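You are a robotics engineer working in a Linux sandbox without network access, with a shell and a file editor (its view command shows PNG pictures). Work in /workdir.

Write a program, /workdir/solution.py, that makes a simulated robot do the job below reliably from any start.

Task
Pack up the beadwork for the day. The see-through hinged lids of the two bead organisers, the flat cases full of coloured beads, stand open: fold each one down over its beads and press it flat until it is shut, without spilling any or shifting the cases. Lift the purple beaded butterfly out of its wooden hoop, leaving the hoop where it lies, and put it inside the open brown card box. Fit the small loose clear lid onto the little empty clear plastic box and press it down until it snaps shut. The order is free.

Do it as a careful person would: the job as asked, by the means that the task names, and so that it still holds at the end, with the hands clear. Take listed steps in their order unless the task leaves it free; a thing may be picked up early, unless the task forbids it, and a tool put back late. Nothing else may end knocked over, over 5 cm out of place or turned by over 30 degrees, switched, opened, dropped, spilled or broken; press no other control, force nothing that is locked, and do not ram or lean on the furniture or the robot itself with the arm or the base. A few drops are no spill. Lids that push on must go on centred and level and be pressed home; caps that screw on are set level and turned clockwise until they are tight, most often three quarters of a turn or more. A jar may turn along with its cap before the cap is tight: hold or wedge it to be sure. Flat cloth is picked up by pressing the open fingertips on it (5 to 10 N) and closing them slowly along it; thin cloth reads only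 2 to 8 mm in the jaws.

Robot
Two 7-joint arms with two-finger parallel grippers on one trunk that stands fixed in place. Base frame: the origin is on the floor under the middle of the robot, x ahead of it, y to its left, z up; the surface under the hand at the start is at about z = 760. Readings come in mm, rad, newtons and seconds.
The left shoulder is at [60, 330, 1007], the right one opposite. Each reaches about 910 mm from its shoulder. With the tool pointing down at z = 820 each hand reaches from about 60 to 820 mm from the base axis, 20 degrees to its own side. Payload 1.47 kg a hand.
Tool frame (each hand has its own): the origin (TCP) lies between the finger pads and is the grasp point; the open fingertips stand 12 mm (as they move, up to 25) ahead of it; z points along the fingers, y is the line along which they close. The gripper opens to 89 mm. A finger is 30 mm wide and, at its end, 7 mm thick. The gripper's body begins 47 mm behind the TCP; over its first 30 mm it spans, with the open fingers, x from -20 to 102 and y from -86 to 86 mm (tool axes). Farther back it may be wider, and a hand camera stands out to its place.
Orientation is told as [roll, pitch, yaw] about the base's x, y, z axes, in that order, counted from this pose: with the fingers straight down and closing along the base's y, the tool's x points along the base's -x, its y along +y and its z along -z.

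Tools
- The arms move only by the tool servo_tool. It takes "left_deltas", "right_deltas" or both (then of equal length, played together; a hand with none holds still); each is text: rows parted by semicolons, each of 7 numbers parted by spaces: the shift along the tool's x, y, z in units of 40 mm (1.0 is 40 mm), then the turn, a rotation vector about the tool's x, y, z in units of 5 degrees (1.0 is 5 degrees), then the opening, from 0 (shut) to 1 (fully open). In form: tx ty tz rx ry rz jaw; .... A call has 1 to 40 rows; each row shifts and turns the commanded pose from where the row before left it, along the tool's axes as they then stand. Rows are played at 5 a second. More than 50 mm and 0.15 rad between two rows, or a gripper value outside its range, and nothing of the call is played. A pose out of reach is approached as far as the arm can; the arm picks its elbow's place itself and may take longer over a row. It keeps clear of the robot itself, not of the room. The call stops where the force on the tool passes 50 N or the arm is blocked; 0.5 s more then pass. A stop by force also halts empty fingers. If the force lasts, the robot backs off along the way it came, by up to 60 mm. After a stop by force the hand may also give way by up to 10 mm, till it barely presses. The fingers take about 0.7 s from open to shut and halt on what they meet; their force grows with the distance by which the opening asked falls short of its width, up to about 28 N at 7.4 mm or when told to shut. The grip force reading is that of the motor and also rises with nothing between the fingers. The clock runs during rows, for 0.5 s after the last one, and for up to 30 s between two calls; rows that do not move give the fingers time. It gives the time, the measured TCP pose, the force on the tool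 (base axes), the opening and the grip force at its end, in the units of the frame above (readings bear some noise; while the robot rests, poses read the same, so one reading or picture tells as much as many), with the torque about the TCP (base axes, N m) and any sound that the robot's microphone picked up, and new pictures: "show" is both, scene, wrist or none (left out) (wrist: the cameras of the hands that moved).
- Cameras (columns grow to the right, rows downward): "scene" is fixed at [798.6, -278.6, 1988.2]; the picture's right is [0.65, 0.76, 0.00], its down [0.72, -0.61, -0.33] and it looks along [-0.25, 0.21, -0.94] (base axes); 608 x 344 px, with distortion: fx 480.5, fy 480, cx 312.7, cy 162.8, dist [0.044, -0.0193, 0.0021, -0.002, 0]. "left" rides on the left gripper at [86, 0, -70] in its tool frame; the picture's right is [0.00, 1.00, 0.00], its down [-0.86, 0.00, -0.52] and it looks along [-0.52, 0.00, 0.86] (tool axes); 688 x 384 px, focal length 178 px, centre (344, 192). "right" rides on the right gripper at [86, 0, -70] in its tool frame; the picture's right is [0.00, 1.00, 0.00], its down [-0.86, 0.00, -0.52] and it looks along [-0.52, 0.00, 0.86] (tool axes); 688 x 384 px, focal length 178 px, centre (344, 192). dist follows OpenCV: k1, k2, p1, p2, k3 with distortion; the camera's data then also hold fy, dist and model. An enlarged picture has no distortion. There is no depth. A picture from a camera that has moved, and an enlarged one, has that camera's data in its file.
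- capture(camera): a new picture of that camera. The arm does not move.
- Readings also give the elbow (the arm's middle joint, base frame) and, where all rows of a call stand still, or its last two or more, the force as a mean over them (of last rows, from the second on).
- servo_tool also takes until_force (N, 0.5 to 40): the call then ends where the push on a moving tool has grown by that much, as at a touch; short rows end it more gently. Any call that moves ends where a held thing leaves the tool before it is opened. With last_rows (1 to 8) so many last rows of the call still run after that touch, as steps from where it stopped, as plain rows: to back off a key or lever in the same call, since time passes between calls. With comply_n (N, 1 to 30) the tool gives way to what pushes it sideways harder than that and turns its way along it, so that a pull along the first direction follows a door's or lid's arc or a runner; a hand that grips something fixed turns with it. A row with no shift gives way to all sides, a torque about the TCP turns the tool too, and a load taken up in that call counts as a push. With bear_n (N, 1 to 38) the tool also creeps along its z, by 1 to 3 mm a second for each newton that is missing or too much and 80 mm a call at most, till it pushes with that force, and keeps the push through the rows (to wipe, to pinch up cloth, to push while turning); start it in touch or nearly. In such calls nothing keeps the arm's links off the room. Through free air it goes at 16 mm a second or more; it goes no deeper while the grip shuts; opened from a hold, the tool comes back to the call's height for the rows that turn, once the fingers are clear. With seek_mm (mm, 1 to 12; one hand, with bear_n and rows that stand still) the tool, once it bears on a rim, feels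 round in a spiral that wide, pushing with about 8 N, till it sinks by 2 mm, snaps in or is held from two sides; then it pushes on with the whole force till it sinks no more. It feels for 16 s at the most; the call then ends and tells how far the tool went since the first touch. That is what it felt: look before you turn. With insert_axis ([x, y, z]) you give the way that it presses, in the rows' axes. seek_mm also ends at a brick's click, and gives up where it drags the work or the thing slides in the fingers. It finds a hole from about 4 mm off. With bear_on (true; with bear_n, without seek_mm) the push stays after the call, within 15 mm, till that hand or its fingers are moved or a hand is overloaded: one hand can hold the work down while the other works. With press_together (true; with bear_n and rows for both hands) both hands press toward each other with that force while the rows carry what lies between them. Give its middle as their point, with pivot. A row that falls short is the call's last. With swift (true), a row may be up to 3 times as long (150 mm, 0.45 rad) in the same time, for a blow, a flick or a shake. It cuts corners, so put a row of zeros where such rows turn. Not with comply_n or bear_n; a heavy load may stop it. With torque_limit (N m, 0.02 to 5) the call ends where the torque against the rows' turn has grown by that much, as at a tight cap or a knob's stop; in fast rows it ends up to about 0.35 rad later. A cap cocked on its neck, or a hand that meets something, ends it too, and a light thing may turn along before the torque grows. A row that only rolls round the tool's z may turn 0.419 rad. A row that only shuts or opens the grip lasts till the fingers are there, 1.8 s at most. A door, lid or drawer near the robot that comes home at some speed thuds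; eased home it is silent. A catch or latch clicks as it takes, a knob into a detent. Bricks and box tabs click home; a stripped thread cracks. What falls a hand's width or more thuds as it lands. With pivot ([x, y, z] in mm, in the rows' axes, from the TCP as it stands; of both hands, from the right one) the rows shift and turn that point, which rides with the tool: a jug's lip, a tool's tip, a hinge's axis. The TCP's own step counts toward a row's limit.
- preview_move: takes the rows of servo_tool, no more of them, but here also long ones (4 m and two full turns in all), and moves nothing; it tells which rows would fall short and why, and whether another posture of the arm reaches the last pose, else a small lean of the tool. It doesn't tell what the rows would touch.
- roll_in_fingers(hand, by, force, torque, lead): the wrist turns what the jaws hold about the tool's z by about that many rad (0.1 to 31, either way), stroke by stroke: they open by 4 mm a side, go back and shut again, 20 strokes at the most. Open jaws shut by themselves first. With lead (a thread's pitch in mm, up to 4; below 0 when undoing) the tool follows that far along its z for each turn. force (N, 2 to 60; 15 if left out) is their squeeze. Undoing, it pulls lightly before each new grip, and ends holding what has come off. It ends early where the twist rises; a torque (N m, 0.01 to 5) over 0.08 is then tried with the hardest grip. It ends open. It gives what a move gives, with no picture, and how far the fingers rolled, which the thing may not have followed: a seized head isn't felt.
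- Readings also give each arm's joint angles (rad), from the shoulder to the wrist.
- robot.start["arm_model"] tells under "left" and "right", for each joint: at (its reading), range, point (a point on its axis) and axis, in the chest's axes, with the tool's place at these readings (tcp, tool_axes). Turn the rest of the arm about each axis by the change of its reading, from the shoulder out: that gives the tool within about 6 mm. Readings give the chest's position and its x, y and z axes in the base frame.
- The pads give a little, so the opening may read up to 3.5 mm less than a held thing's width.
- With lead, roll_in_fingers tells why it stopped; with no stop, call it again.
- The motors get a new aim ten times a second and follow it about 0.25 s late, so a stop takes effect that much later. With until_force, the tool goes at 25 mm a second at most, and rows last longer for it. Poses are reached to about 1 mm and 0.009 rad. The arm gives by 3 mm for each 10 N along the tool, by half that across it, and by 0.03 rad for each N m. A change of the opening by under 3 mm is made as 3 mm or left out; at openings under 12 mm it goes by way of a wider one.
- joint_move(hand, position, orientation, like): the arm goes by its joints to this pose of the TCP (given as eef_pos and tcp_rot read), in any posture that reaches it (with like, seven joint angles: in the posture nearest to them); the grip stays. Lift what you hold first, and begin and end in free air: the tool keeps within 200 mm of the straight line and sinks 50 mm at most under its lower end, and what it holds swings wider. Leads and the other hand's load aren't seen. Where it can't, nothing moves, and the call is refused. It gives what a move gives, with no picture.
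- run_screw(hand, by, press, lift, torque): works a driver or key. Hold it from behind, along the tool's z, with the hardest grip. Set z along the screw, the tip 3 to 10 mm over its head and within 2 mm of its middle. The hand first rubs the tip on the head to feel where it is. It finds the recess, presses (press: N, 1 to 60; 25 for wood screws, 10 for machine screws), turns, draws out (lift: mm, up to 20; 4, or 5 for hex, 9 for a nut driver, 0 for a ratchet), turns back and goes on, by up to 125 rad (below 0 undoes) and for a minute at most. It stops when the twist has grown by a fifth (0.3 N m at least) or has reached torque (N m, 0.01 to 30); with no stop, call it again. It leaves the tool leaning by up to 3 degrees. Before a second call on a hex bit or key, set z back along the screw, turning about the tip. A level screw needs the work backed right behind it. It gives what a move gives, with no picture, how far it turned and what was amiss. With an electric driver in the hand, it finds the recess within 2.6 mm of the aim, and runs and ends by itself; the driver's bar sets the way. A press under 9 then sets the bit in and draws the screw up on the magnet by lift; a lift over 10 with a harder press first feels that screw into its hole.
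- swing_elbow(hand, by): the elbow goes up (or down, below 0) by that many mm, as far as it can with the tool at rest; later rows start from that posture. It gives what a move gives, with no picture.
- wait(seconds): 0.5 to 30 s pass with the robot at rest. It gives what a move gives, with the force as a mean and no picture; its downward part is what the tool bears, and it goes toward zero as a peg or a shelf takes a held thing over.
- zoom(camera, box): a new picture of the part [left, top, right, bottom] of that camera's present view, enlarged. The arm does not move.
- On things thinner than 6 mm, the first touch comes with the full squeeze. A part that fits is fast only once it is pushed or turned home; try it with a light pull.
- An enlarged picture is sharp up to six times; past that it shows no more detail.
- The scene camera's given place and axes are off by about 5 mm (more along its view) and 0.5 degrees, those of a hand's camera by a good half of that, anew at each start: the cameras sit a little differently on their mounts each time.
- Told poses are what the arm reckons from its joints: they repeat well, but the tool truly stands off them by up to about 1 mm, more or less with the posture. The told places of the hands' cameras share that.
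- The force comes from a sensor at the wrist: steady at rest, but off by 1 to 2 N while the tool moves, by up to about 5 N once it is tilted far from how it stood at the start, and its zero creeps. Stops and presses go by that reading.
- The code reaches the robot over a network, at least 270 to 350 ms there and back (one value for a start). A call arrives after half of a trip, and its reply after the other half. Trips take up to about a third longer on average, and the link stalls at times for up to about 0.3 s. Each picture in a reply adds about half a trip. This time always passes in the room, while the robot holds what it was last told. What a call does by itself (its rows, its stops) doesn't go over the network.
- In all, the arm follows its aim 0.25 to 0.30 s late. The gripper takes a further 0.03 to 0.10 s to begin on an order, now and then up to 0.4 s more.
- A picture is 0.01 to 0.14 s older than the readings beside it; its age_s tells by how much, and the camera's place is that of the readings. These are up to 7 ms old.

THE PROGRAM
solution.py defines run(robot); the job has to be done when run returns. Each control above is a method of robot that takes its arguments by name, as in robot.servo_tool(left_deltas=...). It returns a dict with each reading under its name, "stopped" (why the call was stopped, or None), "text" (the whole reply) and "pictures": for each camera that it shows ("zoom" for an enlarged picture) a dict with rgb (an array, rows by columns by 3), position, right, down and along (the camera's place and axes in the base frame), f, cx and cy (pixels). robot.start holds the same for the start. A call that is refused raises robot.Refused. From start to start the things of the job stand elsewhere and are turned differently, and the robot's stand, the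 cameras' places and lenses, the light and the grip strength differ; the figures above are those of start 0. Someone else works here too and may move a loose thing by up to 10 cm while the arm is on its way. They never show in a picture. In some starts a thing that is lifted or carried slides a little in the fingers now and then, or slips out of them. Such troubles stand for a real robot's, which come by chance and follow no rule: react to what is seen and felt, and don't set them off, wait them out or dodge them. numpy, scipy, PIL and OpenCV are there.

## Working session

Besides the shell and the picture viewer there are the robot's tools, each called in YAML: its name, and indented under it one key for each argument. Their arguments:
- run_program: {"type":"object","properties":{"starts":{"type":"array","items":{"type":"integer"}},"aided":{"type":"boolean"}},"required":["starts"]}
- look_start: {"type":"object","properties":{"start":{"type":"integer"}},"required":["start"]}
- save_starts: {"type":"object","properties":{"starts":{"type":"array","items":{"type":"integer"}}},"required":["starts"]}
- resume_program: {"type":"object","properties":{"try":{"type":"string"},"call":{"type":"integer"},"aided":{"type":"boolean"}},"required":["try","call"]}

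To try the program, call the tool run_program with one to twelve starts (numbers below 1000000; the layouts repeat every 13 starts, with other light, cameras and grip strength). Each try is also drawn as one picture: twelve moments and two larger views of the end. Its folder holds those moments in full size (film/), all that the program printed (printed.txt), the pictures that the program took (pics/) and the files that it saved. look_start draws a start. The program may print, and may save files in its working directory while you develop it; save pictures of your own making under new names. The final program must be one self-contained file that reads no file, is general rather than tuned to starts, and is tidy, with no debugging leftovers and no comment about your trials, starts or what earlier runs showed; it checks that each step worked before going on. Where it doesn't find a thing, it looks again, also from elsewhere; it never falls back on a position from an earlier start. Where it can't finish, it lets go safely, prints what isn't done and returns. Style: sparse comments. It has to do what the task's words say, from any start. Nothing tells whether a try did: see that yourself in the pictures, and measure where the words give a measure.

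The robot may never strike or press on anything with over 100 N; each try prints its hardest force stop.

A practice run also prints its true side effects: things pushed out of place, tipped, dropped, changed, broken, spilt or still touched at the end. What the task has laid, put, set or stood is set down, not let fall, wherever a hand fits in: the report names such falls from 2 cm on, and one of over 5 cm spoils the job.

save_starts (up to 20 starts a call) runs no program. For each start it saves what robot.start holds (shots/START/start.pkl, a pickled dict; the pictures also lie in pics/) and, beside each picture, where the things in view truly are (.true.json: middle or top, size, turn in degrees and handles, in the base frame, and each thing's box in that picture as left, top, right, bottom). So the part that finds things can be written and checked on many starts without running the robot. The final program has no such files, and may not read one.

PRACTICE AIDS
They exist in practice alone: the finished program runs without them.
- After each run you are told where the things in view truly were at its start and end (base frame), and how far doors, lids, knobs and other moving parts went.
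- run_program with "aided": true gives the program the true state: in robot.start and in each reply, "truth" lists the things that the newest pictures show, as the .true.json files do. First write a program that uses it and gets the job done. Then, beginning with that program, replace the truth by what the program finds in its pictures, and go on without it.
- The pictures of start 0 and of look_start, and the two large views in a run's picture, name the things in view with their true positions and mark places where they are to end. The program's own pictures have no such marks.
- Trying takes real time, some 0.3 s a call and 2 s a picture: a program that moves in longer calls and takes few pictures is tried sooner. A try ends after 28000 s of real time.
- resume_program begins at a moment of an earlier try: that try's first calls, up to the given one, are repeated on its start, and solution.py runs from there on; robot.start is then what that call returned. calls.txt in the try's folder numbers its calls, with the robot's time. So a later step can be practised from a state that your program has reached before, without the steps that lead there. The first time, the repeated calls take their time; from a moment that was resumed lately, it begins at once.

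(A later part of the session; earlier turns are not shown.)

```bash
cd /workdir && ls dev runs | head -100 && wc -l dev/*.py && cat dev/mk.sh && cat dev/core.py
```

```text
dev:
core.py
dv.py
e1.py
e10.py
e11.py
e2.py
e3.py
e4.py
e5.py
e6.py
e7.py
e8.py
e9.py
fine.py
fly.pkl
job.py
lib0.py
m0.png
m12.png
m6.png
mk.sh
mont.py
outl.py
prog.py
q1.py
q2.py
s1.py
s2.py
see.py
st.py
summ.py
summ2.py
t.png
t1.py
t10.py
t11.py
t12.py
t13.py
t14.py
t15.py
t2.png
t2.py
t3.py
t4.py
t5.py
t6.py
t7.py
t8.py
t9.py
tile.py
util.py

runs:
002_start2
003_start2
004_start2
005_start2
006_start2
007_start2
008_start2
009_start2
010_start2
011_start2
012_start2
013_start2
014_start2
015_start2
016_start2
017_start2
018_start2
019_start0
019_start1
019_start3
019_start4
019_start5
019_start7
020_start1
020_start7
021_start2
022_start2
023_start10
023_start2
023_start3
024_start10
024_start11
024_start12
024_start3
024_start5
024_start8
   295 dev/core.py
    66 dev/dv.py
    19 dev/e1.py
    25 dev/e10.py
    12 dev/e11.py
    32 dev/e2.py
    32 dev/e3.py
    28 dev/e4.py
    23 dev/e5.py
    27 dev/e6.py
    22 dev/e7.py
    26 dev/e8.py
    18 dev/e9.py
   140 dev/fine.py
   423 dev/job.py
    72 dev/lib0.py
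    10 dev/mont.py
    16 dev/outl.py
  1027 dev/prog.py
    10 dev/q1.py
    24 dev/q2.py
    33 dev/s1.py
    20 dev/s2.py
   169 dev/see.py
    24 dev/st.py
    12 dev/summ.py
     5 dev/summ2.py
     6 dev/t1.py
     8 dev/t10.py
    14 dev/t11.py
    15 dev/t12.py
    30 dev/t13.py
    20 dev/t14.py
    18 dev/t15.py
    10 dev/t2.py
    32 dev/t3.py
    28 dev/t4.py
    17 dev/t5.py
    14 dev/t6.py
    20 dev/t7.py
    16 dev/t8.py
    16 dev/t9.py
    10 dev/tile.py
     6 dev/util.py
  2890 total
cd /workdir; cat dev/core.py dev/see.py dev/fine.py dev/job.py > dev/prog.py; cp dev/prog.py solution.py; python3 -m pyflakes solution.py 2>/dev/null; python3 -c "import solution"
"""Packs up the beadwork: shuts both organisers, boxes the butterfly, snaps the small lid on."""
from functools import partial
from itertools import product

import cv2
import numpy as np
from scipy.ndimage import gaussian_filter1d, map_coordinates
from scipy.optimize import least_squares, minimize
from scipy.spatial.transform import Rotation

UP = np.array([0.0, 0.0, 1.0])
FLIP = np.diag([-1.0, 1.0, -1.0])
TABLE = 760.0
CRUISE = TABLE + 220
rad = np.radians
import pickle  #D
LOG = []  #D
np.set_printoptions(precision=1, suppress=True, linewidth=200)  #D
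DBG = []  #D
def say(*a): DBG.append(" ".join(str(v) for v in [len(LOG) - 1, *["%.2f" % v if isinstance(v, (float, np.floating)) else v for v in a]]))  #D
def show(p): return np.r_[p.p, np.degrees(Rotation.from_matrix(p.R).as_euler("xyz"))]  #D


class Failed(Exception):
    pass


# ---------------------------------------------------------------- geometry

def turn(vector):
    return Rotation.from_rotvec(vector).as_matrix()


def spin(angle):
    return turn(angle * UP)


def toward(angle):
    return np.array([np.cos(angle), np.sin(angle), 0.0])


def bearing(vector):
    return np.arctan2(vector[1], vector[0])


def wrap(angle, period=2 * np.pi):
    return (angle + period / 2) % period - period / 2


def gap(a, b):
    return np.hypot(a[0] - b[0], a[1] - b[1])


def point(xy, z):
    return np.array([xy[0], xy[1], z], float)


def tool(heading, lean=0.0):
    """Fingers down, camera on the side of heading, fingertips leaning that way."""
    return spin(heading) @ turn([0, -lean, 0]) @ spin(np.pi) @ FLIP


def tip_length(opening):
    return np.interp(opening, [0, 22, 40, 53, 67, 89], [24.8, 25.5, 24.2, 22.6, 19.5, 12.2])


# ---------------------------------------------------------------- pictures

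class View:
    """A picture and the camera that took it."""

    def __init__(self, picture, origin=None, axes=None):
        self.rgb = picture["rgb"]
        self.origin = np.array(picture["position"], float) if origin is None else origin
        self.axes = np.array([picture[k] for k in ("right", "down", "along")], float) if axes is None else axes
        self.focal = np.array([picture["f"], picture.get("fy", picture["f"])], float)
        self.centre = np.array([picture["cx"], picture["cy"]], float)
        self.dist = picture.get("dist")

    def project(self, points):
        d = (np.asarray(points, float) - self.origin) @ self.axes.T
        depth = np.maximum(d[..., 2], 1e-3)
        x, y = d[..., 0] / depth, d[..., 1] / depth
        if self.dist is not None:
            k1, k2, p1, p2, k3 = self.dist
            r2 = np.minimum(x * x + y * y, 2.0)
            k = 1 + r2 * (k1 + r2 * (k2 + r2 * k3))
            x, y = (x * k + 2 * p1 * x * y + p2 * (r2 + 2 * x * x),
                    y * k + 2 * p2 * x * y + p1 * (r2 + 2 * y * y))
        return np.stack([x, y], -1) * self.focal + self.centre

    def sample(self, points, image=None):
        """Values of the picture at these places; NaN outside it."""
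        image = self.rgb.astype(np.float32) if image is None else image
        uv = np.clip(self.project(points) - 0.5, -9, 9999).astype(np.float32)
        return cv2.remap(image, uv[..., 0], uv[..., 1], cv2.INTER_LINEAR,
                         borderMode=cv2.BORDER_CONSTANT, borderValue=(np.nan,) * 4)


def enlarge(robot, camera, view, points):
    """Zooms on the part of the view that holds these places."""
    size = np.array(view.rgb.shape[1::-1], float)
    uv = np.clip(view.project(points), 0, size)
    low, high = uv.min(0), uv.max(0)
    half = size / 2 * np.clip(((high - low) / size).max(), 1 / 6, 1)
    middle = np.clip((low + high) / 2, half, size - half)
    box = np.round(np.r_[middle - half, middle + half]).astype(int).tolist()
    return robot.zoom(camera=camera, box=box)["pictures"]["zoom"]


def square(centre, half):
    return np.asarray(centre) + half * np.array([[1, 1, 0], [1, -1, 0], [-1, -1, 0], [-1, 1, 0]])


# ---------------------------------------------------------------- arms

class Arm:
    def __init__(self, robot, side):
        self.robot, self.side = robot, side
        self.sign = 1 if side == "left" else -1
        self.shoulder = np.add(robot.start["chest position"], robot.start["arm_model"][side]["point"][0])
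        self.opening, self.snapped = 89.0, False
        self.read(robot.start)
        self.resync()
        self.lens = View(robot.start["pictures"][side])
        self.mount = self.R.T @ (self.lens.origin - self.p)
        self.mount_axes = self.lens.axes @ self.R
        self.calibrated = self.parked = False

    def read(self, reply):
        self.reply = reply
        self.p = np.array(reply[self.side + "_eef_pos"], float)
        self.R = Rotation.from_euler("xyz", reply[self.side + "_tcp_rot"]).as_matrix() @ FLIP
        self.width = reply[self.side + "_width"]
        self.holding = reply[self.side + "_gripper_force"] > 3 and self.width > self.opening + 0.8
        self.snapped |= "snap" in str(reply.get("heard"))
        if reply.get("heard"): say("heard", reply["heard"])  #D

    def resync(self):
        self.aim_p, self.aim_R = self.p.copy(), self.R.copy()

    def outward(self, place):
        return bearing(place - self.shoulder)

    def away(self, place):
        return gap(place, self.shoulder)

    def reaches(self, p, R, margin=10.0):
        v = p - 247 * R[:, 2] - self.shoulder
        along = v @ R[:, 2]
        return np.hypot(np.linalg.norm(v - along * R[:, 2]) - 76, along) <= 640 - margin

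    def within_reach(self, p, R, margin=10.0):
        for _ in range(200):
            if self.reaches(p, R, margin):
                break
            p = p - 3 * toward(self.outward(p))
        return p, R

    def rows(self, way, step, angle):
        p, R, rows = self.aim_p, self.aim_R, []
        for goal, goal_R in way:
            twist = Rotation.from_matrix(R.T @ goal_R).as_rotvec()
            n = max(1, int(np.ceil(max(np.linalg.norm(goal - p) / step, np.linalg.norm(twist) / angle))))
            for _ in range(n):
                rows.append([*(R.T @ (goal - p) / n / 40), *(np.degrees(twist / n) / 5), self.opening / 89])
                R = R @ turn(twist / n)
            p = np.array(goal, float)
        return rows, p, R

    def text(self, rows):
        return {self.side + "_deltas": "; ".join(" ".join("%.5f" % v for v in row) for row in rows)}

    def follow(self, way, step=45.0, angle=0.14, **options):
        """Goes through these poses; tells whether something stopped it on the way."""
        self.parked = False
        rows, self.aim_p, self.aim_R = self.rows(way, step, angle)
        for i in range(0, len(rows), 40):
            self.read(self.robot.servo_tool(**self.text(rows[i:i + 40]), **options))
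            if self.reply["stopped"] or "out of reach" in self.reply["text"]:
                if "as much as" not in self.reply["text"]: say("STOP", self.side, self.reply["stopped"], self.p, [l[:200] for l in self.reply["text"].split("\n") if "out of reach" in l])  #D
                self.resync()
                return bool(self.reply["stopped"])
        return False

    def move(self, p, R=None, **options):
        return self.follow([(p, self.aim_R if R is None else R)], **options)

    def settle(self, p, R, **options):
        """Moves, then takes out what the arm fell short by."""
        for _ in range(3):
            self.move(p, R, **options)
            self.rest()
            self.aim_p = self.p.copy()
            if np.linalg.norm(self.p - p) < 0.45:
                return

    def rest(self):
        for _ in range(4):
            before = self.p
            self.read(self.robot.wait(seconds=0.5))
            if np.linalg.norm(self.p - before) < 0.4:
                return

    def touch(self, depth, force=1.5, step=0.7, direction=-UP):
        """Pushes on until the force has grown that much; tells whether it did."""
        return self.move(self.aim_p + depth * direction, step=step, until_force=force)

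    def grip(self, opening, stages=1):
        rows = [[0] * 6 + [w / 89] for w in np.linspace(self.opening, opening, stages + 1)[1:]]
        self.opening = opening
        self.read(self.robot.servo_tool(**self.text(rows + rows[-1:])))

    def arc(self, start, end):
        """A way round the shoulder that does not wind up the wrist."""
        ends = []
        for p, R in (start, end):
            out, heading = self.outward(p), bearing(R[:, 0])
            slant = Rotation.from_matrix(tool(heading).T @ R).as_rotvec()
            ends.append(np.r_[self.away(p), out, p[2], wrap(heading - out), slant])
        change = np.abs(ends[1] - ends[0])
        return [self.within_reach(point(self.shoulder + r * toward(out), z), tool(out + heading) @ turn(slant), 3)
                for r, out, z, heading, *slant in np.linspace(*ends, 2 + int(change[1] / 0.3 + change[3] / 0.5))]

    def route(self, p, R):
        """Up, across above everything, and down to the pose."""
        start = self.within_reach(point(self.aim_p, max(self.aim_p[2], CRUISE)), self.aim_R)
        end = self.within_reach(point(p, max(p[2], CRUISE)), R)
        return self.arc(start, end) + [(p, R)]

    def travel(self, p, R):
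        self.follow(self.route(p, R))
        if np.linalg.norm(self.p - p) > 15:
            raise Failed("the %s hand did not get there" % self.side)

    def can(self, way):
        rows = self.rows(way, 400, 1.0)[0]
        reply = self.robot.preview_move(**self.text(rows[:40]))
        if self.side + " hand would fall short" in reply: say("cannot", self.side, way[-1][0], reply["text"][:300])  #D
        return self.side + " hand would fall short" not in reply

    def swing(self, p, R):
        angles = Rotation.from_matrix(R @ FLIP).as_euler("xyz")
        self.read(self.robot.joint_move(hand=self.side, position=p.tolist(), orientation=angles.tolist()))
        self.resync()

    def park(self, first=False):
        if self.parked:
            return
        p = point([260, 580 * self.sign], TABLE + 360)
        R = tool(self.outward(p))
        if first:
            self.move(point(self.p, max(self.p[2], p[2])))
            self.swing(p, R)
        else:
            rise = self.within_reach(point(self.aim_p, max(self.aim_p[2], CRUISE)), self.aim_R)
            self.follow([rise] + self.arc((point(rise[0], p[2]), rise[1]), (p, R)))
        self.parked = True

    def look(self, points):
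        """An enlarged picture of these places from the hand's camera."""
        self.rest()
        self.lens.origin, self.lens.axes = self.p + self.R @ self.mount, self.mount_axes @ self.R.T
        view = View(enlarge(self.robot, self.side, self.lens, points), self.lens.origin, self.lens.axes)
        LOG.append(dict(view.__dict__, p=self.p, R=self.R, w=self.width, side=self.side))  #D
        return view

    def over(self, place, height):
        """A pose that holds the camera above the place."""
        heading, away = self.outward(place), self.away(place)
        R = tool(heading, rad(np.clip((away - 330) / 6, 0, 31)))
        return self.within_reach(place + height * UP - R @ self.mount + toward(heading) * max(0, 340 - away), R)

    def beside(self, place, height):
        """A pose from which the camera sees the place aslant, without the lamps' glare."""
        heading, away = self.outward(place), self.away(place)
        return self.within_reach(place + height * UP + toward(heading) * max(0, 290 - away), tool(heading))

    def calibrate(self):
        """Corrects the camera's mount by where it shows the dark fingers against the table."""
        self.calibrated, self.opening = True, 50
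        brightest, best = 0, (0.8, self.mount, self.mount_axes)
        for x, y in ((580, 420), (560, 250), (520, 60), (640, 340)):
            place = point([x, y * self.sign], CRUISE)
            self.travel(place, tool(self.outward(place)))
            self.rest()
            view = self.look(Pose(self.p, self.R).at([[15, 41, 31], [15, -41, 31], [-15, 0, 13]]))
            view.rgb = brightest = np.maximum(brightest, view.rgb)
            seen, share = fit_fingers(view, Pose(self.p, self.R), self.width)
            say("calibrate", self.side, share, self.R.T @ (seen.p - self.p))  #D
            if share > best[0]:
                best = share, seen.R.T @ (view.origin - seen.p), view.axes @ seen.R
            if share > 0.85:
                break
        _, self.mount, self.mount_axes = best
```

```bash
cd /workdir && cat dev/job.py
```

```text
# ---------------------------------------------------------------- the job

class Job:
    def __init__(self, robot):
        self.robot = robot
        self.arms = [Arm(robot, "left"), Arm(robot, "right")]
        self.known = {}

    def use(self, arm):
        for other in self.arms:
            if other is not arm:
                other.park()
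        if not arm.calibrated:
            arm.calibrate()
        return arm

    def handiest(self, *places):
        def cost(arm):
            distances = [arm.away(place) for place in places]
            return max(distances) + 12 * max(0, 280 - min(distances))

        return min(self.arms, key=cost)

    def taken(self, shape):
        """Outlines of the known things that could be mistaken for this one."""
        others = {BUTTERFLY: [], SMALL_LID: ORGANISERS + [SMALL_BOX], ORGANISERS[0]: [], ORGANISERS[1]: ORGANISERS[:1]}
        return [s.place[:2] + 1.1 * o.outline[0] @ spin(s.angle)[:2, :2].T
                for o, s in self.known.items() if o in others.get(shape, ORGANISERS)]

    def spot(self, view, shape, centre, span, coarse=1.0, count=1):
        grain = coarse * (1.0 if shape.radius < 60 else 1.5)
        return match(view, shape, centre, TABLE + shape.height, span, grain, count, self.taken(shape))

    def scene(self):
        for arm in self.arms:
            arm.park()
        return View(self.robot.capture(camera="scene")["pictures"]["scene"])

    def candidates(self, view, shape, centre, span):
        found = [s for s in self.spot(view, shape, centre, span, 2.0, 4) if s.score > 0.75 * shape.least]
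        say("candidates", shape.name, *["%s %.2f" % (s.place[:2], s.score) for s in found])  #D
        return found

    def survey(self):
        view = self.scene()
        for shape in ORGANISERS + [BUTTERFLY, CARD_BOX, SMALL_BOX, SMALL_LID]:
            for found in self.candidates(view, shape, np.array([580.0, 30.0]), 460)[:1]:
                self.known[shape] = found

    def guesses(self, shape):
        """Where it was, then what the scene camera suggests, then what the hands see across the table."""
        if shape in self.known:
            yield self.known.pop(shape).place
        for found in self.candidates(self.scene(), shape, np.array([580.0, 30.0]), 460)[:3]:
            yield found.place
        for xy in ((380, 0), (380, 300), (380, -300), (680, -200), (680, 200)):
            place = point(xy, TABLE)
            arm = self.use(self.handiest(place))
            arm.opening = 89
            arm.travel(*arm.over(place, 380))
            for found in self.candidates(arm.look(square(place, 260)), shape, place, 220)[:2]:
                yield found.place

    def find(self, shape, arm=None):
        """Brings a hand's camera over the thing; gives the arm, the view and the sighting."""
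        for place in self.guesses(shape):
            looker = self.use(arm or self.handiest(place))
            looker.opening = 89
            for _ in range(4):
                if shape in (SMALL_BOX, SMALL_LID):
                    pose = looker.beside(place, 150)
                else:
                    pose = looker.over(place - 45 * toward(looker.outward(place)) * (shape in ORGANISERS), 330)
                looker.travel(*pose)
                view, found = self.sight(looker, shape, place)
                if found is None:
                    break
                if gap(found.place, place) < 30:
                    self.known[shape] = found
                    return looker, view, found
                place = found.place
        raise Failed("the %s is not to be seen" % shape.name)

    def sight(self, arm, shape, place, leniency=1.0):
        """Looks for the thing at the place, then round about it."""
        for span in (25, 125):
            view = arm.look(square(place, span + 0.85 * shape.radius))
            for found in self.spot(view, shape, place, span, count=1 if span < 50 else 3):
                say("sight", shape.name, found.place, np.degrees(found.angle), found.score)  #D
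                if found.score > leniency * shape.least and self.genuine(view, shape, found):
                    return view, found
        return view, None

    def genuine(self, view, shape, found):
        """Checks a small clear thing by its rim, and sharpens its place."""
        if shape not in (SMALL_BOX, SMALL_LID):
            return True
        pose, share = max((fit_rim(view, shape, Pose(found.place, spin(found.angle + quarter)))
                           for quarter in (0, np.pi / 2)), key=lambda fit: fit[1])
        found.place, found.angle, found.opacity = pose.p, bearing(pose.R[:, 0]), opacity(view, pose)
        say("genuine", shape.name, show(pose), share, "opacity", found.opacity)  #D
        return share > 0.6

    def still_there(self, arm, shape, found, slack):
        """A fresh sighting; fails if the thing has gone further than slack."""
        fresh = self.sight(arm, shape, found.place)[1]
        if fresh:
            self.known[shape] = fresh
        if not fresh or gap(fresh.place, found.place) > slack:
            raise Failed("the %s is no longer where it was" % shape.name)
        return fresh

    def carry(self, arm, shape, way, step=20.0):
        arm.follow(way, step=step, angle=0.09)
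        say("carry", arm.p, arm.width, arm.reply[arm.side + "_gripper_force"])  #D
        if not arm.holding:
            self.known[shape].place = point(arm.p, TABLE + shape.height)
            raise Failed("the %s slipped out" % shape.name)

    def let_go(self):
        for arm in self.arms:
            if arm.holding:
                arm.touch(90, 2.0, 2.0)
                arm.grip(arm.width + 12, 3)
            if arm.p[2] < TABLE + 90:
                arm.move(point(arm.p, TABLE + 95), step=15)

    # ------------------------------------------------------------ organisers

    def shut_organiser(self, shape):
        arm, view, found = self.find(shape)
        d = closing_direction(view, shape, found)
        R, span = tool(bearing(d), rad(25)), shape.width + 6

        def on_lid(degrees, r, clear):
            """The shut fingers this far off the lid's outer face, r from the hinge."""
            a = rad(degrees)
            up, out = np.cos(a) * d + np.sin(a) * UP, np.cos(a) * UP - np.sin(a) * d
            hinge = point(found.place - (shape.width / 2 + 3) * d, TABLE + 21)
            return hinge + r * up + (clear + 15 * abs(out @ R[:, 0])) * out - 25 * R[:, 2], R

        def height(r, force=0):
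            """Feels how high the lid lies there, then presses on it."""
            arm.move(*on_lid(0, r, 18), step=25)
            if not arm.touch(20, 1.5, 1.0):
                raise Failed("no lid on the %s" % shape.name)
            start = arm.p.copy()
            level = (start + R @ [-15, 0, 25])[2] - TABLE
            say("lid height", r, level)  #D
            if force and level < 36:
                # The arm gives outward under load; aiming inward keeps the case from sliding.
                arm.touch(45, force, 1.2, -0.22 * toward(arm.outward(start)) - UP)
                say("pressed", arm.reply["stopped"] is not None, arm.p - start)  #D
            arm.move(start + 12 * UP, step=10)
            return level

        arm.opening = 0
        behind = on_lid(112, span - 30, 10)[0]
        arm.travel(point(behind, CRUISE), R)
        found = self.still_there(arm, shape, found, 12)
        if arm.move(behind, step=5, until_force=5):
            raise Failed("something is behind the lid of the %s" % shape.name)
        if arm.follow([on_lid(a, span - 30, 8) for a in (105, 92, 80, 70, 60, 50)], step=5, until_force=8):
            raise Failed("the lid of the %s does not fold" % shape.name)
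        arm.move(*on_lid(0, span - 30, 110))
        found = self.still_there(arm, shape, found, 12)
        arm.move(on_lid(0, span - 2, 60)[0])
        for force in (28, 36):
            height(span - 2, force)
            front, back = height(span - 2), height(35)
            if 23 < front < back + 0.9:
                return
        raise Failed("the lid of the %s does not catch" % shape.name)

    # ------------------------------------------------------------ butterfly

    def measure_butterfly(self, arm, found):
        p, R = arm.over(found.place, 195)
        views = []
        for side in (1, -1):
            arm.move(*arm.within_reach(p + side * 60 * R[:, 1], R))
            views.append(arm.look(square(found.place, 85)))
        pose, share = fit_butterfly(views, found.pose(), [5, 5, 10, 10, 15, 5])
        say("butterfly", show(pose), share)  #D
        if share < 0.3:
            raise Failed("the butterfly is no longer where it was")
        return pose

    @staticmethod
    def pinch(pose, heading, lean):
        """The hand's pose that has the fingers' lowest corners beside the butterfly's body."""
        R = pose.R @ tool(heading, lean)
        return pose.at([5, 0, 0]) - R @ [-15, 0, 25], R

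    def pinches(self, arm, pose):
        """The headings and leans at which this arm reaches the butterfly, the most upright first."""
        for lean, heading in product(rad([15, 20, 25, 30, 35, 40, 45]), (0, np.pi)):
            p, R = self.pinch(pose, heading, lean)
            if arm.reaches(p, R, 5) and abs(wrap(bearing(R[:, 0]) - arm.outward(p))) < rad(150):
                yield heading, lean

    def lift_butterfly(self):
        """Pinches its body; gives the arm, and the butterfly's pose in the hand."""
        def ease(arm):
            return min([lean for _, lean in self.pinches(arm, found.pose())] + [9]), arm.away(found.place)

        looker, _, found = self.find(BUTTERFLY)
        arm = min(self.arms, key=ease)
        if arm is not looker:
            found = self.find(BUTTERFLY, arm)[2]
        pose = self.measure_butterfly(arm, found)
        for heading, lean in self.pinches(arm, pose):
            p, R = self.pinch(pose, heading, lean)
            way = arm.arc((arm.aim_p, arm.aim_R), (p + 45 * UP, R))
            if arm.can(way + [(p - 4 * UP, R)]):
                break
        else:
            raise Failed("the butterfly is out of reach")
        arm.opening = 24
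        arm.follow(way)
        arm.move(p + 16 * UP, R, step=15)
        view = arm.look(pose.at([[35, 70, 0], [35, -70, 0], [-45, 0, 0]]))
        fresh, share = fit_butterfly([view], pose, [3, 3, 0.5, 0.5, 1, 3])
        say("relook", arm.side, np.degrees(lean), heading, show(fresh), share)  #D
        if share < 0.25 or gap(fresh.p, pose.p) > 5:
            raise Failed("the butterfly is no longer where it was")
        p, R = self.pinch(fresh, heading, lean)
        arm.settle(p + 5 * UP, R, step=8)
        arm.touch(13, 1.5, 0.8)
        say("corner", fresh.R.T @ (arm.p + arm.R @ [-15, 0, 25] - fresh.p), arm.reply[arm.side + "_ft_force"])  #D
        arm.grip(7, 5)
        say("gripped", arm.width, arm.reply[arm.side + "_gripper_force"])  #D
        held = Pose(arm.p, arm.R).local(fresh)
        arm.move(arm.aim_p + 15 * UP, step=3)
        say("lifted", arm.width, arm.reply[arm.side + "_gripper_force"])  #D
        if not arm.holding:
            raise Failed("the fingers missed the butterfly")
        return arm, held

    def box_butterfly(self):
        box = self.find(CARD_BOX)[2]
        arm, held = self.lift_butterfly()
        height = TABLE + 85  # its wings hang down

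        def in_box(angle, z):
            """The hand's pose that has the butterfly level in the middle of the box."""
            hull = np.vstack(WINGS + [FEELER]) @ spin(angle)[:2, :2].T
            middle = spin(box.angle) @ point((hull.max(0) + hull.min(0)) / 2, 0)
            return Pose(point(box.place - middle, z), spin(box.angle + angle)).hand(held)

        def awkward(angle):
            p, R = in_box(angle, height)
            twist = abs(wrap(bearing(R[:, 0]) - arm.outward(p)))
            return twist + 2 * (abs(np.sin(angle)) > 0.6) + max(0, 300 - arm.away(p - 247 * R[:, 2])) / 25

        rise = height - (arm.p + arm.R @ held.p)[2]
        self.carry(arm, BUTTERFLY, [arm.within_reach(arm.aim_p + rise * UP, arm.aim_R, 3)], 10)
        for angle in sorted(rad([24, -24, 156, -156, 57, -57, 123, -123]), key=awkward):
            way = arm.arc((arm.aim_p, arm.aim_R), in_box(angle, height))
            if arm.can(way + [in_box(angle, TABLE)]):
                break
        else:
            raise Failed("the card box is out of reach")
        say("angle", np.degrees(angle), "rel", np.degrees(wrap(bearing(way[-1][1][:, 0]) - arm.outward(way[-1][0]))))  #D
        self.carry(arm, BUTTERFLY, way)
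        for _ in range(4):
            fresh = self.sight(arm, CARD_BOX, box.place, 0.6)[1]
            if not fresh:
                raise Failed("the card box is no longer where it was")
            moved = gap(fresh.place, box.place) > 8
            fresh.angle = box.angle + wrap(fresh.angle - box.angle, np.pi)
            box = self.known[CARD_BOX] = fresh
            self.carry(arm, BUTTERFLY, [in_box(angle, height)])
            if not moved:
                break
        arm.settle(*in_box(angle, height - 10), step=8)
        arm.touch(80, 1.5, 2.0)
        say("set down", arm.p + arm.R @ held.p, arm.holding)  #D
        arm.move(arm.aim_p + 1.2 * UP)
        arm.grip(22, 4)
        arm.move(point(arm.aim_p, TABLE + 90), step=10)
        self.known[BUTTERFLY].place = point(box.place, TABLE + BUTTERFLY.height)
        pose = self.measure_butterfly(arm, self.find(BUTTERFLY, arm)[2])
        if gap(pose.p, box.place) > 35 or pose.p[2] > TABLE + 22:
            raise Failed("the butterfly does not lie in the box")

    # ------------------------------------------------------------ small lid

    def lift_lid(self, arm, found):
        """Takes the lid by its long sides; gives its pose in the hand."""
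        def grasp(z):
            out = arm.outward(found.place)
            return point(found.place, z), tool(out + wrap(found.angle - out, np.pi))

        arm.opening = 55
        arm.follow(arm.arc((arm.aim_p, arm.aim_R), grasp(TABLE + 95)))
        arm.move(grasp(TABLE + 62)[0])
        heading = found.angle
        found = self.still_there(arm, SMALL_LID, found, 12)
        R = spin(wrap(found.angle - heading, np.pi)) @ arm.aim_R
        arm.settle(point(found.place, TABLE + 34), R, step=15)
        arm.touch(16)
        say("table", arm.p)  #D
        if arm.p[2] > TABLE + 25.5:
            raise Failed("the fingers came down on something")
        arm.move(arm.aim_p + 2.2 * UP)
        arm.grip(34, 3)
        say("gripped", arm.width, arm.reply[arm.side + "_gripper_force"], arm.p)  #D
        if not arm.holding or not 40 < arm.width < 46:
            raise Failed("the fingers missed the small lid")
        return Pose(np.array([0, 0, 24.4 - LID_DEPTH]), np.diag([1.0, -1.0, -1.0]))

    def find_box_and_lid(self):
        """They look alike, but less of the table shows through the box."""
        for _ in range(3):
            box = self.find(SMALL_BOX)[2]
            arm = self.handiest(box.place, self.known.get(SMALL_LID, box).place)
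            lid = self.find(SMALL_LID, arm)[2]
            if lid.opacity > box.opacity:
                self.known[SMALL_BOX], self.known[SMALL_LID] = lid, box
            elif arm is self.handiest(box.place, lid.place):
                break
        return arm, box, lid

    def cap_box(self):
        arm, box, lid = self.find_box_and_lid()
        held = self.lift_lid(arm, lid)
        arm.snapped = False
        carry = partial(self.carry, arm, SMALL_LID)

        def on_box(offset, tilt=0.0):
            """The hand's pose that has the lid's lower rim this far off the box's rim, one corner down."""
            out = arm.outward(box.place)
            frame = spin(out + wrap(box.angle - out, np.pi))
            R = frame @ turn(tilt * np.array([-0.066, 0.052, 0]))
            rim = point(box.place, TABLE + SMALL_BOX.height)
            return Pose(rim + frame @ offset + LID_DEPTH * R[:, 2], R).hand(held)

        def lid_height():
            return (arm.p + arm.R @ held.p)[2] - LID_DEPTH - TABLE - SMALL_BOX.height

        carry([(point(arm.aim_p, TABLE + 68), arm.aim_R)], 8)
        for corner in (1, -1, 1, -1):
            for _ in range(4):
                carry(arm.arc((arm.aim_p, arm.aim_R), on_box([-44, 0, 26])))
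                view, fresh = self.sight(arm, SMALL_BOX, box.place)
                if not fresh:
                    raise Failed("the small box is no longer where it was")
                near = gap(fresh.place, box.place) < 8 and abs(wrap(fresh.angle - box.angle, np.pi)) < 0.15
                box = self.known[SMALL_BOX] = fresh
                if near:
                    break
            hand = Pose(arm.p, arm.R)
            view = arm.look(square(hand.at(held.p), 38))
            pose, share = fit_rim(view, SMALL_LID, Pose(hand.at(held.p), hand.R @ held.R), [3, 0.3, 0.1, 0.1, 0.1, 0.3],
                                  lambda points: np.abs(points[:, 1]) < 20)
            say("lid in hand", show(hand.local(pose)), share)  #D
            held = hand.local(pose)

            # Hook one corner of the lid over the box's, draw it home and lay the lid level.
            over, home = corner * np.array([2.3, 2.3, 0]), corner * np.array([-1.8, -1.8, 0])
            carry([on_box(over + 12 * UP, corner)], 10)
            arm.settle(*on_box(over + 5 * UP, corner), step=5)
            arm.touch(8, 1.5, 0.6)
            z = lid_height()
            arm.move(*on_box(over + (z + 1.1) * UP, corner))
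            arm.move(*on_box(home + (z + 1.1) * UP, corner), step=1.2)
            arm.follow([on_box(home + z * UP, corner / 2), on_box(home + (z - 1.3) * UP)], step=0.4, angle=0.02)
            arm.touch(5, 2.5, 0.6)
            say("hook", z, "seated", lid_height(), arm.p, arm.reply[arm.side + "_ft_force"])  #D
            if lid_height() < z - 1.0:
                for force in (12, 12):
                    if not arm.snapped:
                        arm.touch(8, force, 0.6)
                        say("pressed", lid_height(), arm.reply[arm.side + "_ft_force"])  #D
            if arm.snapped:
                break
            carry([(arm.aim_p + 14 * UP, arm.aim_R)], 3)
        else:
            raise Failed("the small lid does not snap on")
        arm.move(arm.aim_p + 2 * UP)
        arm.grip(56, 3)
        arm.move(point(arm.aim_p, TABLE + 95), step=10)
        arm.look(square(box.place, 50))  #D

    # ------------------------------------------------------------ all of it

    def do(self):
        for arm in self.arms:
            arm.park(first=True)
        self.survey()
        steps = [("shut the " + shape.name, partial(self.shut_organiser, shape)) for shape in ORGANISERS]
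        steps += [("put the butterfly in the card box", self.box_butterfly), ("snap the small lid on", self.cap_box)]
        steps = [s for s in steps if not ONLY or any(w in s[0] for w in ONLY)]  #D
        undone = [name for name, step in steps if not self.attempt(name, step)]
        for arm in self.arms:
            arm.park()
        print("Not done: " + "; ".join(undone) if undone else "All done.")

    def attempt(self, name, step):
        for _ in range(TRIES):
            try:
                step()
                return True
            except (Failed, self.robot.Refused) as trouble:
                print("Trying to %s: %s." % (name, trouble))
                say("FAILED", trouble)  #D
                self.let_go()
        return False


TRIES = 3
ONLY = []  #D


def run(robot):
    try:  #D
        Job(robot).do()
    finally:  #D
        pickle.dump(LOG, open("log.pkl", "wb"))  #D
        open("dbg.txt", "w").write("\n".join(DBG) + "\n")  #D
```

```bash
cd /workdir && cat dev/see.py dev/fine.py
```

```text
# ---------------------------------------------------------------- shapes of the things

def blur(image, sigma):
    return cv2.GaussianBlur(image, (0, 0), sigma)


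def blueness(rgb):
    return np.log((rgb[..., 2] + 12) / (rgb[..., 0] + 12))


def purpleness(rgb):
    return np.clip((np.log((rgb[..., 2] + 14) / (rgb[..., 1] + 14)) - 0.15) / 0.3, 0, 1)


def darkness(rgb):
    return -np.log(rgb.mean(-1) + 12)


def rounded(length, width, radius):
    corners = []
    for k, (su, sv) in enumerate([(1, 1), (-1, 1), (-1, -1), (1, -1)]):
        middle = np.array([su * (length / 2 - radius), sv * (width / 2 - radius)])
        corners += [middle + radius * toward(a)[:2] for a in np.linspace(k, k + 1, 7) * np.pi / 2]
    return np.array(corners + corners[:1])


def along(lines, spacing):
    """Points on these polylines, and the normals there (outward on anticlockwise ones)."""
    points, normals = [], []
    for line in lines:
        for a, b in zip(line[:-1], line[1:]):
            a, d = np.asarray(a, float), np.subtract(b, a)
            n = max(1, round(np.hypot(*d) / spacing))
            points += [a + d * (i + 0.5) / n for i in range(n)]
            normals += [np.array([d[1], -d[0]]) / np.hypot(*d)] * n
    return np.array(points), np.array(normals)


def band(outlines, near, far, spacing):
    """Points that lie between near and far outside the outlines (below 0: inside)."""
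    span = np.abs(np.vstack(outlines)).max() + max(far, 0) + spacing
    ticks = np.arange(-span, span, spacing)
    ticks -= ticks.mean()
    contours = [np.array(o, np.float32) for o in outlines]
    return np.array([(u, v) for u in ticks for v in ticks
                     if near <= -max(cv2.pointPolygonTest(c, (u, v), True) for c in contours) <= far])


class Shape:
    """A thing as seen from above: its edges, and a colour that sets it off."""

    def __init__(self, name, height, period, least, lines, colour, more, less, weight):
        self.name, self.height, self.period, self.least = name, height, period, least
        self.edge, normals = along(lines, 1.5)
        self.slant = np.arctan2(normals[:, 1], normals[:, 0])
        self.colour, self.more, self.less, self.weight = colour, more, less, weight
        self.radius = np.linalg.norm(np.vstack([self.edge, more, less]), axis=1).max()

    def terms(self, angle):
        """For each layer of a plan: the points to read and their weights."""
        R, n = spin(angle)[:2, :2].T, len(self.edge)
        weights = np.r_[np.full(len(self.more), 1 / len(self.more)), np.full(len(self.less), -1 / len(self.less))]
        return [(self.edge @ R, np.cos(2 * (self.slant + angle)) / n),
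                (self.edge @ R, np.sin(2 * (self.slant + angle)) / n),
                (np.vstack([self.more, self.less]) @ R, self.weight * weights)]


def organiser(name, columns, rows, knuckle):
    u, v = columns * 15, rows * 15
    lines = [rounded(2 * u + 3, 2 * v + 3, 9)]
    lines += [[(x, -v), (x, v)] for x in range(30 - u, u, 30)] + [[(-u, y), (u, y)] for y in range(30 - v, v, 30)]
    rim = [rounded(2 * u + 4, 2 * v + 4, 9)]
    shape = Shape(name, 23, np.pi, 0.66, lines, darkness, band(rim, 4, 10, 3), band(rim, -6, 0, 3), 0.15)
    shape.outline, shape.width, shape.knuckle = rim, 2 * v + 4, knuckle
    return shape


def clear_thing(name, height, *size):
    outline = [rounded(*size)]
    shape = Shape(name, height, np.pi, 0.9, outline, blueness, band(outline, -99, -2, 2), band(outline, 3, 12, 2), 1.0)
    shape.outline = outline
    return shape


WING = np.array([(15, 8), (18.5, 13), (22.5, 25), (24.5, 40), (24, 51), (21.5, 59.5), (15, 64), (7, 61.5), (0, 56),
                 (-8, 46), (-14, 37), (-20, 38), (-30, 33), (-40, 28.5), (-45, 27.5), (-59, 31.5), (-63, 29.5),
                 (-63, 25), (-57, 21.5), (-49, 18.5), (-43, 13), (-34, 2), (-25, 2.7), (-10, 5), (0, 6), (15, 8)])
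WINGS = [WING, WING[::-1] * [1, -1]]
FEELER = np.array([62.0, -5.0])
LID_DEPTH = 5.0
CARD_RIM = [rounded(148, 128, 1)]

ORGANISERS = [organiser("long organiser", 8, 3, 68), organiser("wide organiser", 6, 4, 55)]
BUTTERFLY = Shape("butterfly", 16, 2 * np.pi, 0.95, WINGS, purpleness,
                  band(WINGS, -99, -1, 2), band(WINGS, 1, 12, 2), 1.0)
CARD_BOX = Shape("card box", 35, np.pi, 0.6, CARD_RIM, darkness,
                 band(CARD_RIM, -12, -2, 3), band(CARD_RIM, -99, -30, 3), 0.5)
SMALL_BOX = clear_thing("small box", 17.6, 50.4, 40.4, 7.5)
SMALL_LID = clear_thing("small lid", 5, 53, 43, 9)


# ---------------------------------------------------------------- finding them

class Sighting:
    def __init__(self, place, angle, score):
        self.place, self.angle, self.score = place, angle, score

    def pose(self):
        return Pose(self.place, spin(self.angle))


def plan(view, shape, centre, z, half, grain):
    """The view redrawn from above at height z, as layers: edge direction (two) and colour."""
    ticks = np.arange(-round(half / grain), round(half / grain) + 1) * grain
    x, y = np.meshgrid(centre[0] + ticks, centre[1] + ticks)
    depth = np.linalg.norm(point(centre, z) - view.origin)
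    smooth = blur(view.rgb.astype(np.float32), max(0.3, 0.4 * grain * view.focal[0] / depth))
    rgb = view.sample(np.dstack([x, y, np.full_like(x, z)]), smooth)
    seen = cv2.erode(np.isfinite(rgb[..., 0]).astype(np.uint8), np.ones((3, 3)))
    if seen.sum() < 50:
        return None
    rgb = np.where(np.isfinite(rgb), rgb, np.nanmedian(rgb, (0, 1))).astype(np.float32)
    level = np.log(rgb + 25)
    gx, gy = (cv2.Scharr(level, -1, *d, scale=1 / 32) * seen[..., None] for d in ((1, 0), (0, 1)))
    xx, yy, xy = (blur((a * b).mean(2), 0.8) for a, b in ((gx, gx), (gy, gy), (gx, gy)))
    strength = xx + yy + 0.025 ** 2
    return [(xx - yy) / strength, 2 * xy / strength, shape.colour(rgb).astype(np.float32)]


def match(view, shape, centre, z, span, grain, count=1, taken=()):
    """The best fits of the shape within span of centre, off the outlines that are taken."""
    pad, reach = int(shape.radius / grain) + 2, int(span / grain)
    layers = plan(view, shape, centre, z, (pad + reach) * grain, grain)
    if layers is None:
        return []
    angles = np.linspace(0, shape.period, int(shape.period * shape.radius / max(1.5 * grain, 3)), endpoint=False)
    scores = []
    for angle in angles:
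        total = 0
        for layer, (points, weights) in zip(layers, shape.terms(angle)):
            kernel = np.zeros((2 * pad + 1,) * 2, np.float32)
            cells = np.round(points / grain).astype(int) + pad
            np.add.at(kernel, (cells[:, 1], cells[:, 0]), weights)
            total = total + cv2.matchTemplate(layer, kernel, cv2.TM_CCORR)
        scores.append(total)
    best, turned = np.max(scores, 0), np.argmax(scores, 0)
    for outline in taken:
        cv2.fillPoly(best, [np.round((outline - centre[:2]) / grain + reach).astype(np.int32)], -9)

    def misfit(pose):
        total = 0.0
        for layer, (points, weights) in zip(layers, shape.terms(pose[2] / shape.radius)):
            cells = (points + pose[:2]) / grain + pad + reach
            total -= map_coordinates(layer, cells.T[::-1], order=1, mode="nearest") @ weights
        return total

    found = []
    for _ in range(count):
        row, column = np.unravel_index(best.argmax(), best.shape)
        if best[row, column] < 0:
            break
        guess = np.array([(column - reach) * grain, (row - reach) * grain, angles[turned[row, column]] * shape.radius])
        fit = minimize(misfit, guess, method="Nelder-Mead", options={
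            "initial_simplex": guess + grain * np.vstack([np.zeros(3), np.eye(3)]), "xatol": 0.03, "fatol": 1e-4})
        found.append(Sighting(point(centre[:2] + fit.x[:2], z), fit.x[2] / shape.radius, -fit.fun))
        cv2.circle(best, (int(column), int(row)), int(0.8 * shape.radius / grain), -9, -1)
    return sorted(found, key=lambda s: -s.score)


# ---------------------------------------------------------------- fitting outlines closely

def fit_edges(views, layer, model, guess, spread, searches, contrast):
    """Moves a model's edges onto the steps where the layer falls off outward.

    model(x, view) gives points, outward normals and tangents. Returns x and the share of points that fit.
    """
    x, guess = np.array(guess, float), np.array(guess, float)
    images = [layer(blur(v.rgb.astype(np.float32), 0.7)).astype(np.float32) for v in views]
    for search in searches:
        offsets, width = np.arange(-search - 1, search + 1.01, 0.1), 2 + search
        goals = []
        for view, image in zip(views, images):
            points, normals, tangents = model(x, view)
            profile = view.sample(points[:, None] + offsets[:, None] * normals[:, None], image)
            fall = np.nan_to_num(-gaussian_filter1d(profile, width, axis=1, order=1))[:, 10:-10] * width * 2.5
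            best = fall.argmax(1)
            good = (fall.max(1) > contrast) & (best > 0) & (best < fall.shape[1] - 1)
            pixels = view.project(points + offsets[10 + best, None] * normals)
            run = view.project(points + tangents) - view.project(points)
            across = run[:, ::-1] * [1, -1] / np.linalg.norm(run, axis=1, keepdims=True)
            scale = np.linalg.norm(points - view.origin, axis=1) / view.focal[0]
            goals.append((view, pixels, across * scale[:, None], good))

        def gaps(x):
            return np.concatenate([((v.project(model(x, v)[0]) - pixels) * across).sum(1)[good]
                                   for v, pixels, across, good in goals])

        def residuals(x):
            g = gaps(x) / (0.2 * search)
            return np.r_[np.sign(g) * np.sqrt(np.log1p(g * g)) * 0.5, (x - guess) / spread]

        x = least_squares(residuals, x, x_scale=spread).x
    return x, (np.abs(gaps(x)) < 0.5 * searches[-1]).sum() / sum(len(g[3]) for g in goals)


class Pose:
    def __init__(self, p, R):
        self.p, self.R = p, R

    def at(self, points):
        return self.p + np.asarray(points, float) @ self.R.T

    def moved(self, x):
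        """Shifted by x[:3] mm and turned by x[3:] degrees, along its own axes."""
        return Pose(self.at(x[:3]), self.R @ turn(rad(x[3:])))

    def local(self, other):
        return Pose(self.R.T @ (other.p - self.p), self.R.T @ other.R)

    def hand(self, held):
        """Where a hand must be for what it holds to have this pose."""
        R = self.R @ held.R.T
        return self.p - R @ held.p, R


def fit_flat(views, layer, outlines, pose, spread, searches, contrast, keep=None):
    """The pose of a flat thing from its outline, which blur may swell a little."""
    points, normals = (np.c_[a, np.zeros(len(a))] for a in along(outlines, 1.2))
    if keep:
        kept = keep(points, normals)
        points, normals = points[kept], normals[kept]

    def model(x, _):
        new = pose.moved(x[:6])
        return new.at(points + x[6] * normals), normals @ new.R.T, np.cross(UP, normals) @ new.R.T

    x, share = fit_edges(views, layer, model, np.zeros(7), np.r_[spread, 0.3], searches, contrast)
    return pose.moved(x[:6]), share


def finger_edges(opening):
    tip, half = tip_length(opening) - 1.9, opening / 2
    edges = []
    for s in (1, -1):
        edges += [((15.3, s * (half + t), tip), (0, 0, 1), (0, 1, 0)) for t in np.linspace(3, 6, 10)]
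        edges += [((15.3, s * (half + 7.3), tip - t), (0, s, 0), (0, 0, 1)) for t in np.linspace(3, 14, 14)]
        edges += [((t, s * half, tip), (0, -s, 0), (1, 0, 0)) for t in np.linspace(-9, 9, 14)]
    return [np.array(a, float) for a in zip(*edges)]


def fit_fingers(view, hand, opening):
    """Where the fingers truly are, as the view shows them."""
    points, normals, tangents = finger_edges(opening)
    pivot = (view.origin - hand.p) @ hand.R
    camera = Pose(view.origin, hand.R)

    def model(x, _):
        new = camera.moved(x)
        return new.at(points - pivot), normals @ new.R.T, tangents @ new.R.T

    x, share = fit_edges([view], darkness, model, np.zeros(6), np.array([3, 3, 3, 0.3, 0.3, 0.3]),
                         (7, 4, 2, 0.8, 0.5), 0.2)
    seen = camera.moved(x)
    return Pose(seen.at(-pivot), seen.R), share


def fit_butterfly(views, pose, spread):
    def purple(rgb):
        return np.clip(np.log((rgb[..., 2] + 14) / (rgb[..., 1] + 14)), 0, 0.6)

    return fit_flat(views, purple, WINGS, pose, spread, (7, 4, 2.5, 1.6), 0.1)


def fit_rim(view, shape, pose, spread=(3, 3, 0.2, 0.1, 0.1, 3), unhidden=None):
    """The top outline of a small clear thing, by the stretches that its walls do not blur."""
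    def bluer(rgb):
        return (rgb[..., 2] - rgb[..., 0]) / 130

    def keep(points, normals):
        behind = ((view.origin - pose.at(points)) * (normals @ pose.R.T)).sum(1) < 0
        return behind & unhidden(points) if unhidden else behind

    return fit_flat([view], bluer, shape.outline, pose, spread, (4, 2, 1, 0.6), 0.06, keep)


def opacity(view, pose):
    """How much bluer the middle of a small clear thing is than its surroundings."""
    def level(size):
        ring = along([rounded(*size)], 2)[0]
        return np.log(np.nanmedian(view.sample(pose.at(np.c_[ring, np.zeros(len(ring))])[None])[..., 2]) + 12)

    return level((24, 16, 4)) - level((84, 74, 20))


def closing_direction(view, shape, found):
    """Away from the long side that bears the hinge's knuckles."""
    def light(d, middle):
        us = np.add.outer([middle, -middle], np.arange(-5.0, 6)).reshape(-1, 1)
        return -np.nanmean(darkness(view.sample(np.array(
            [found.place + us * toward(found.angle) - (shape.width / 2 + v) * d for v in (2, 2.5, 3)]))))

    def evidence(d):
        return light(d, shape.knuckle) - (light(d, shape.knuckle - 22) + light(d, shape.knuckle + 22)) / 2

    sides = toward(found.angle + np.pi / 2), toward(found.angle - np.pi / 2)
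    say("knuckles", *[evidence(d) for d in sides], sides[0])  #D
    return max(sides, key=lambda d: np.nan_to_num(evidence(d)) + 0.1 * d[0])
```

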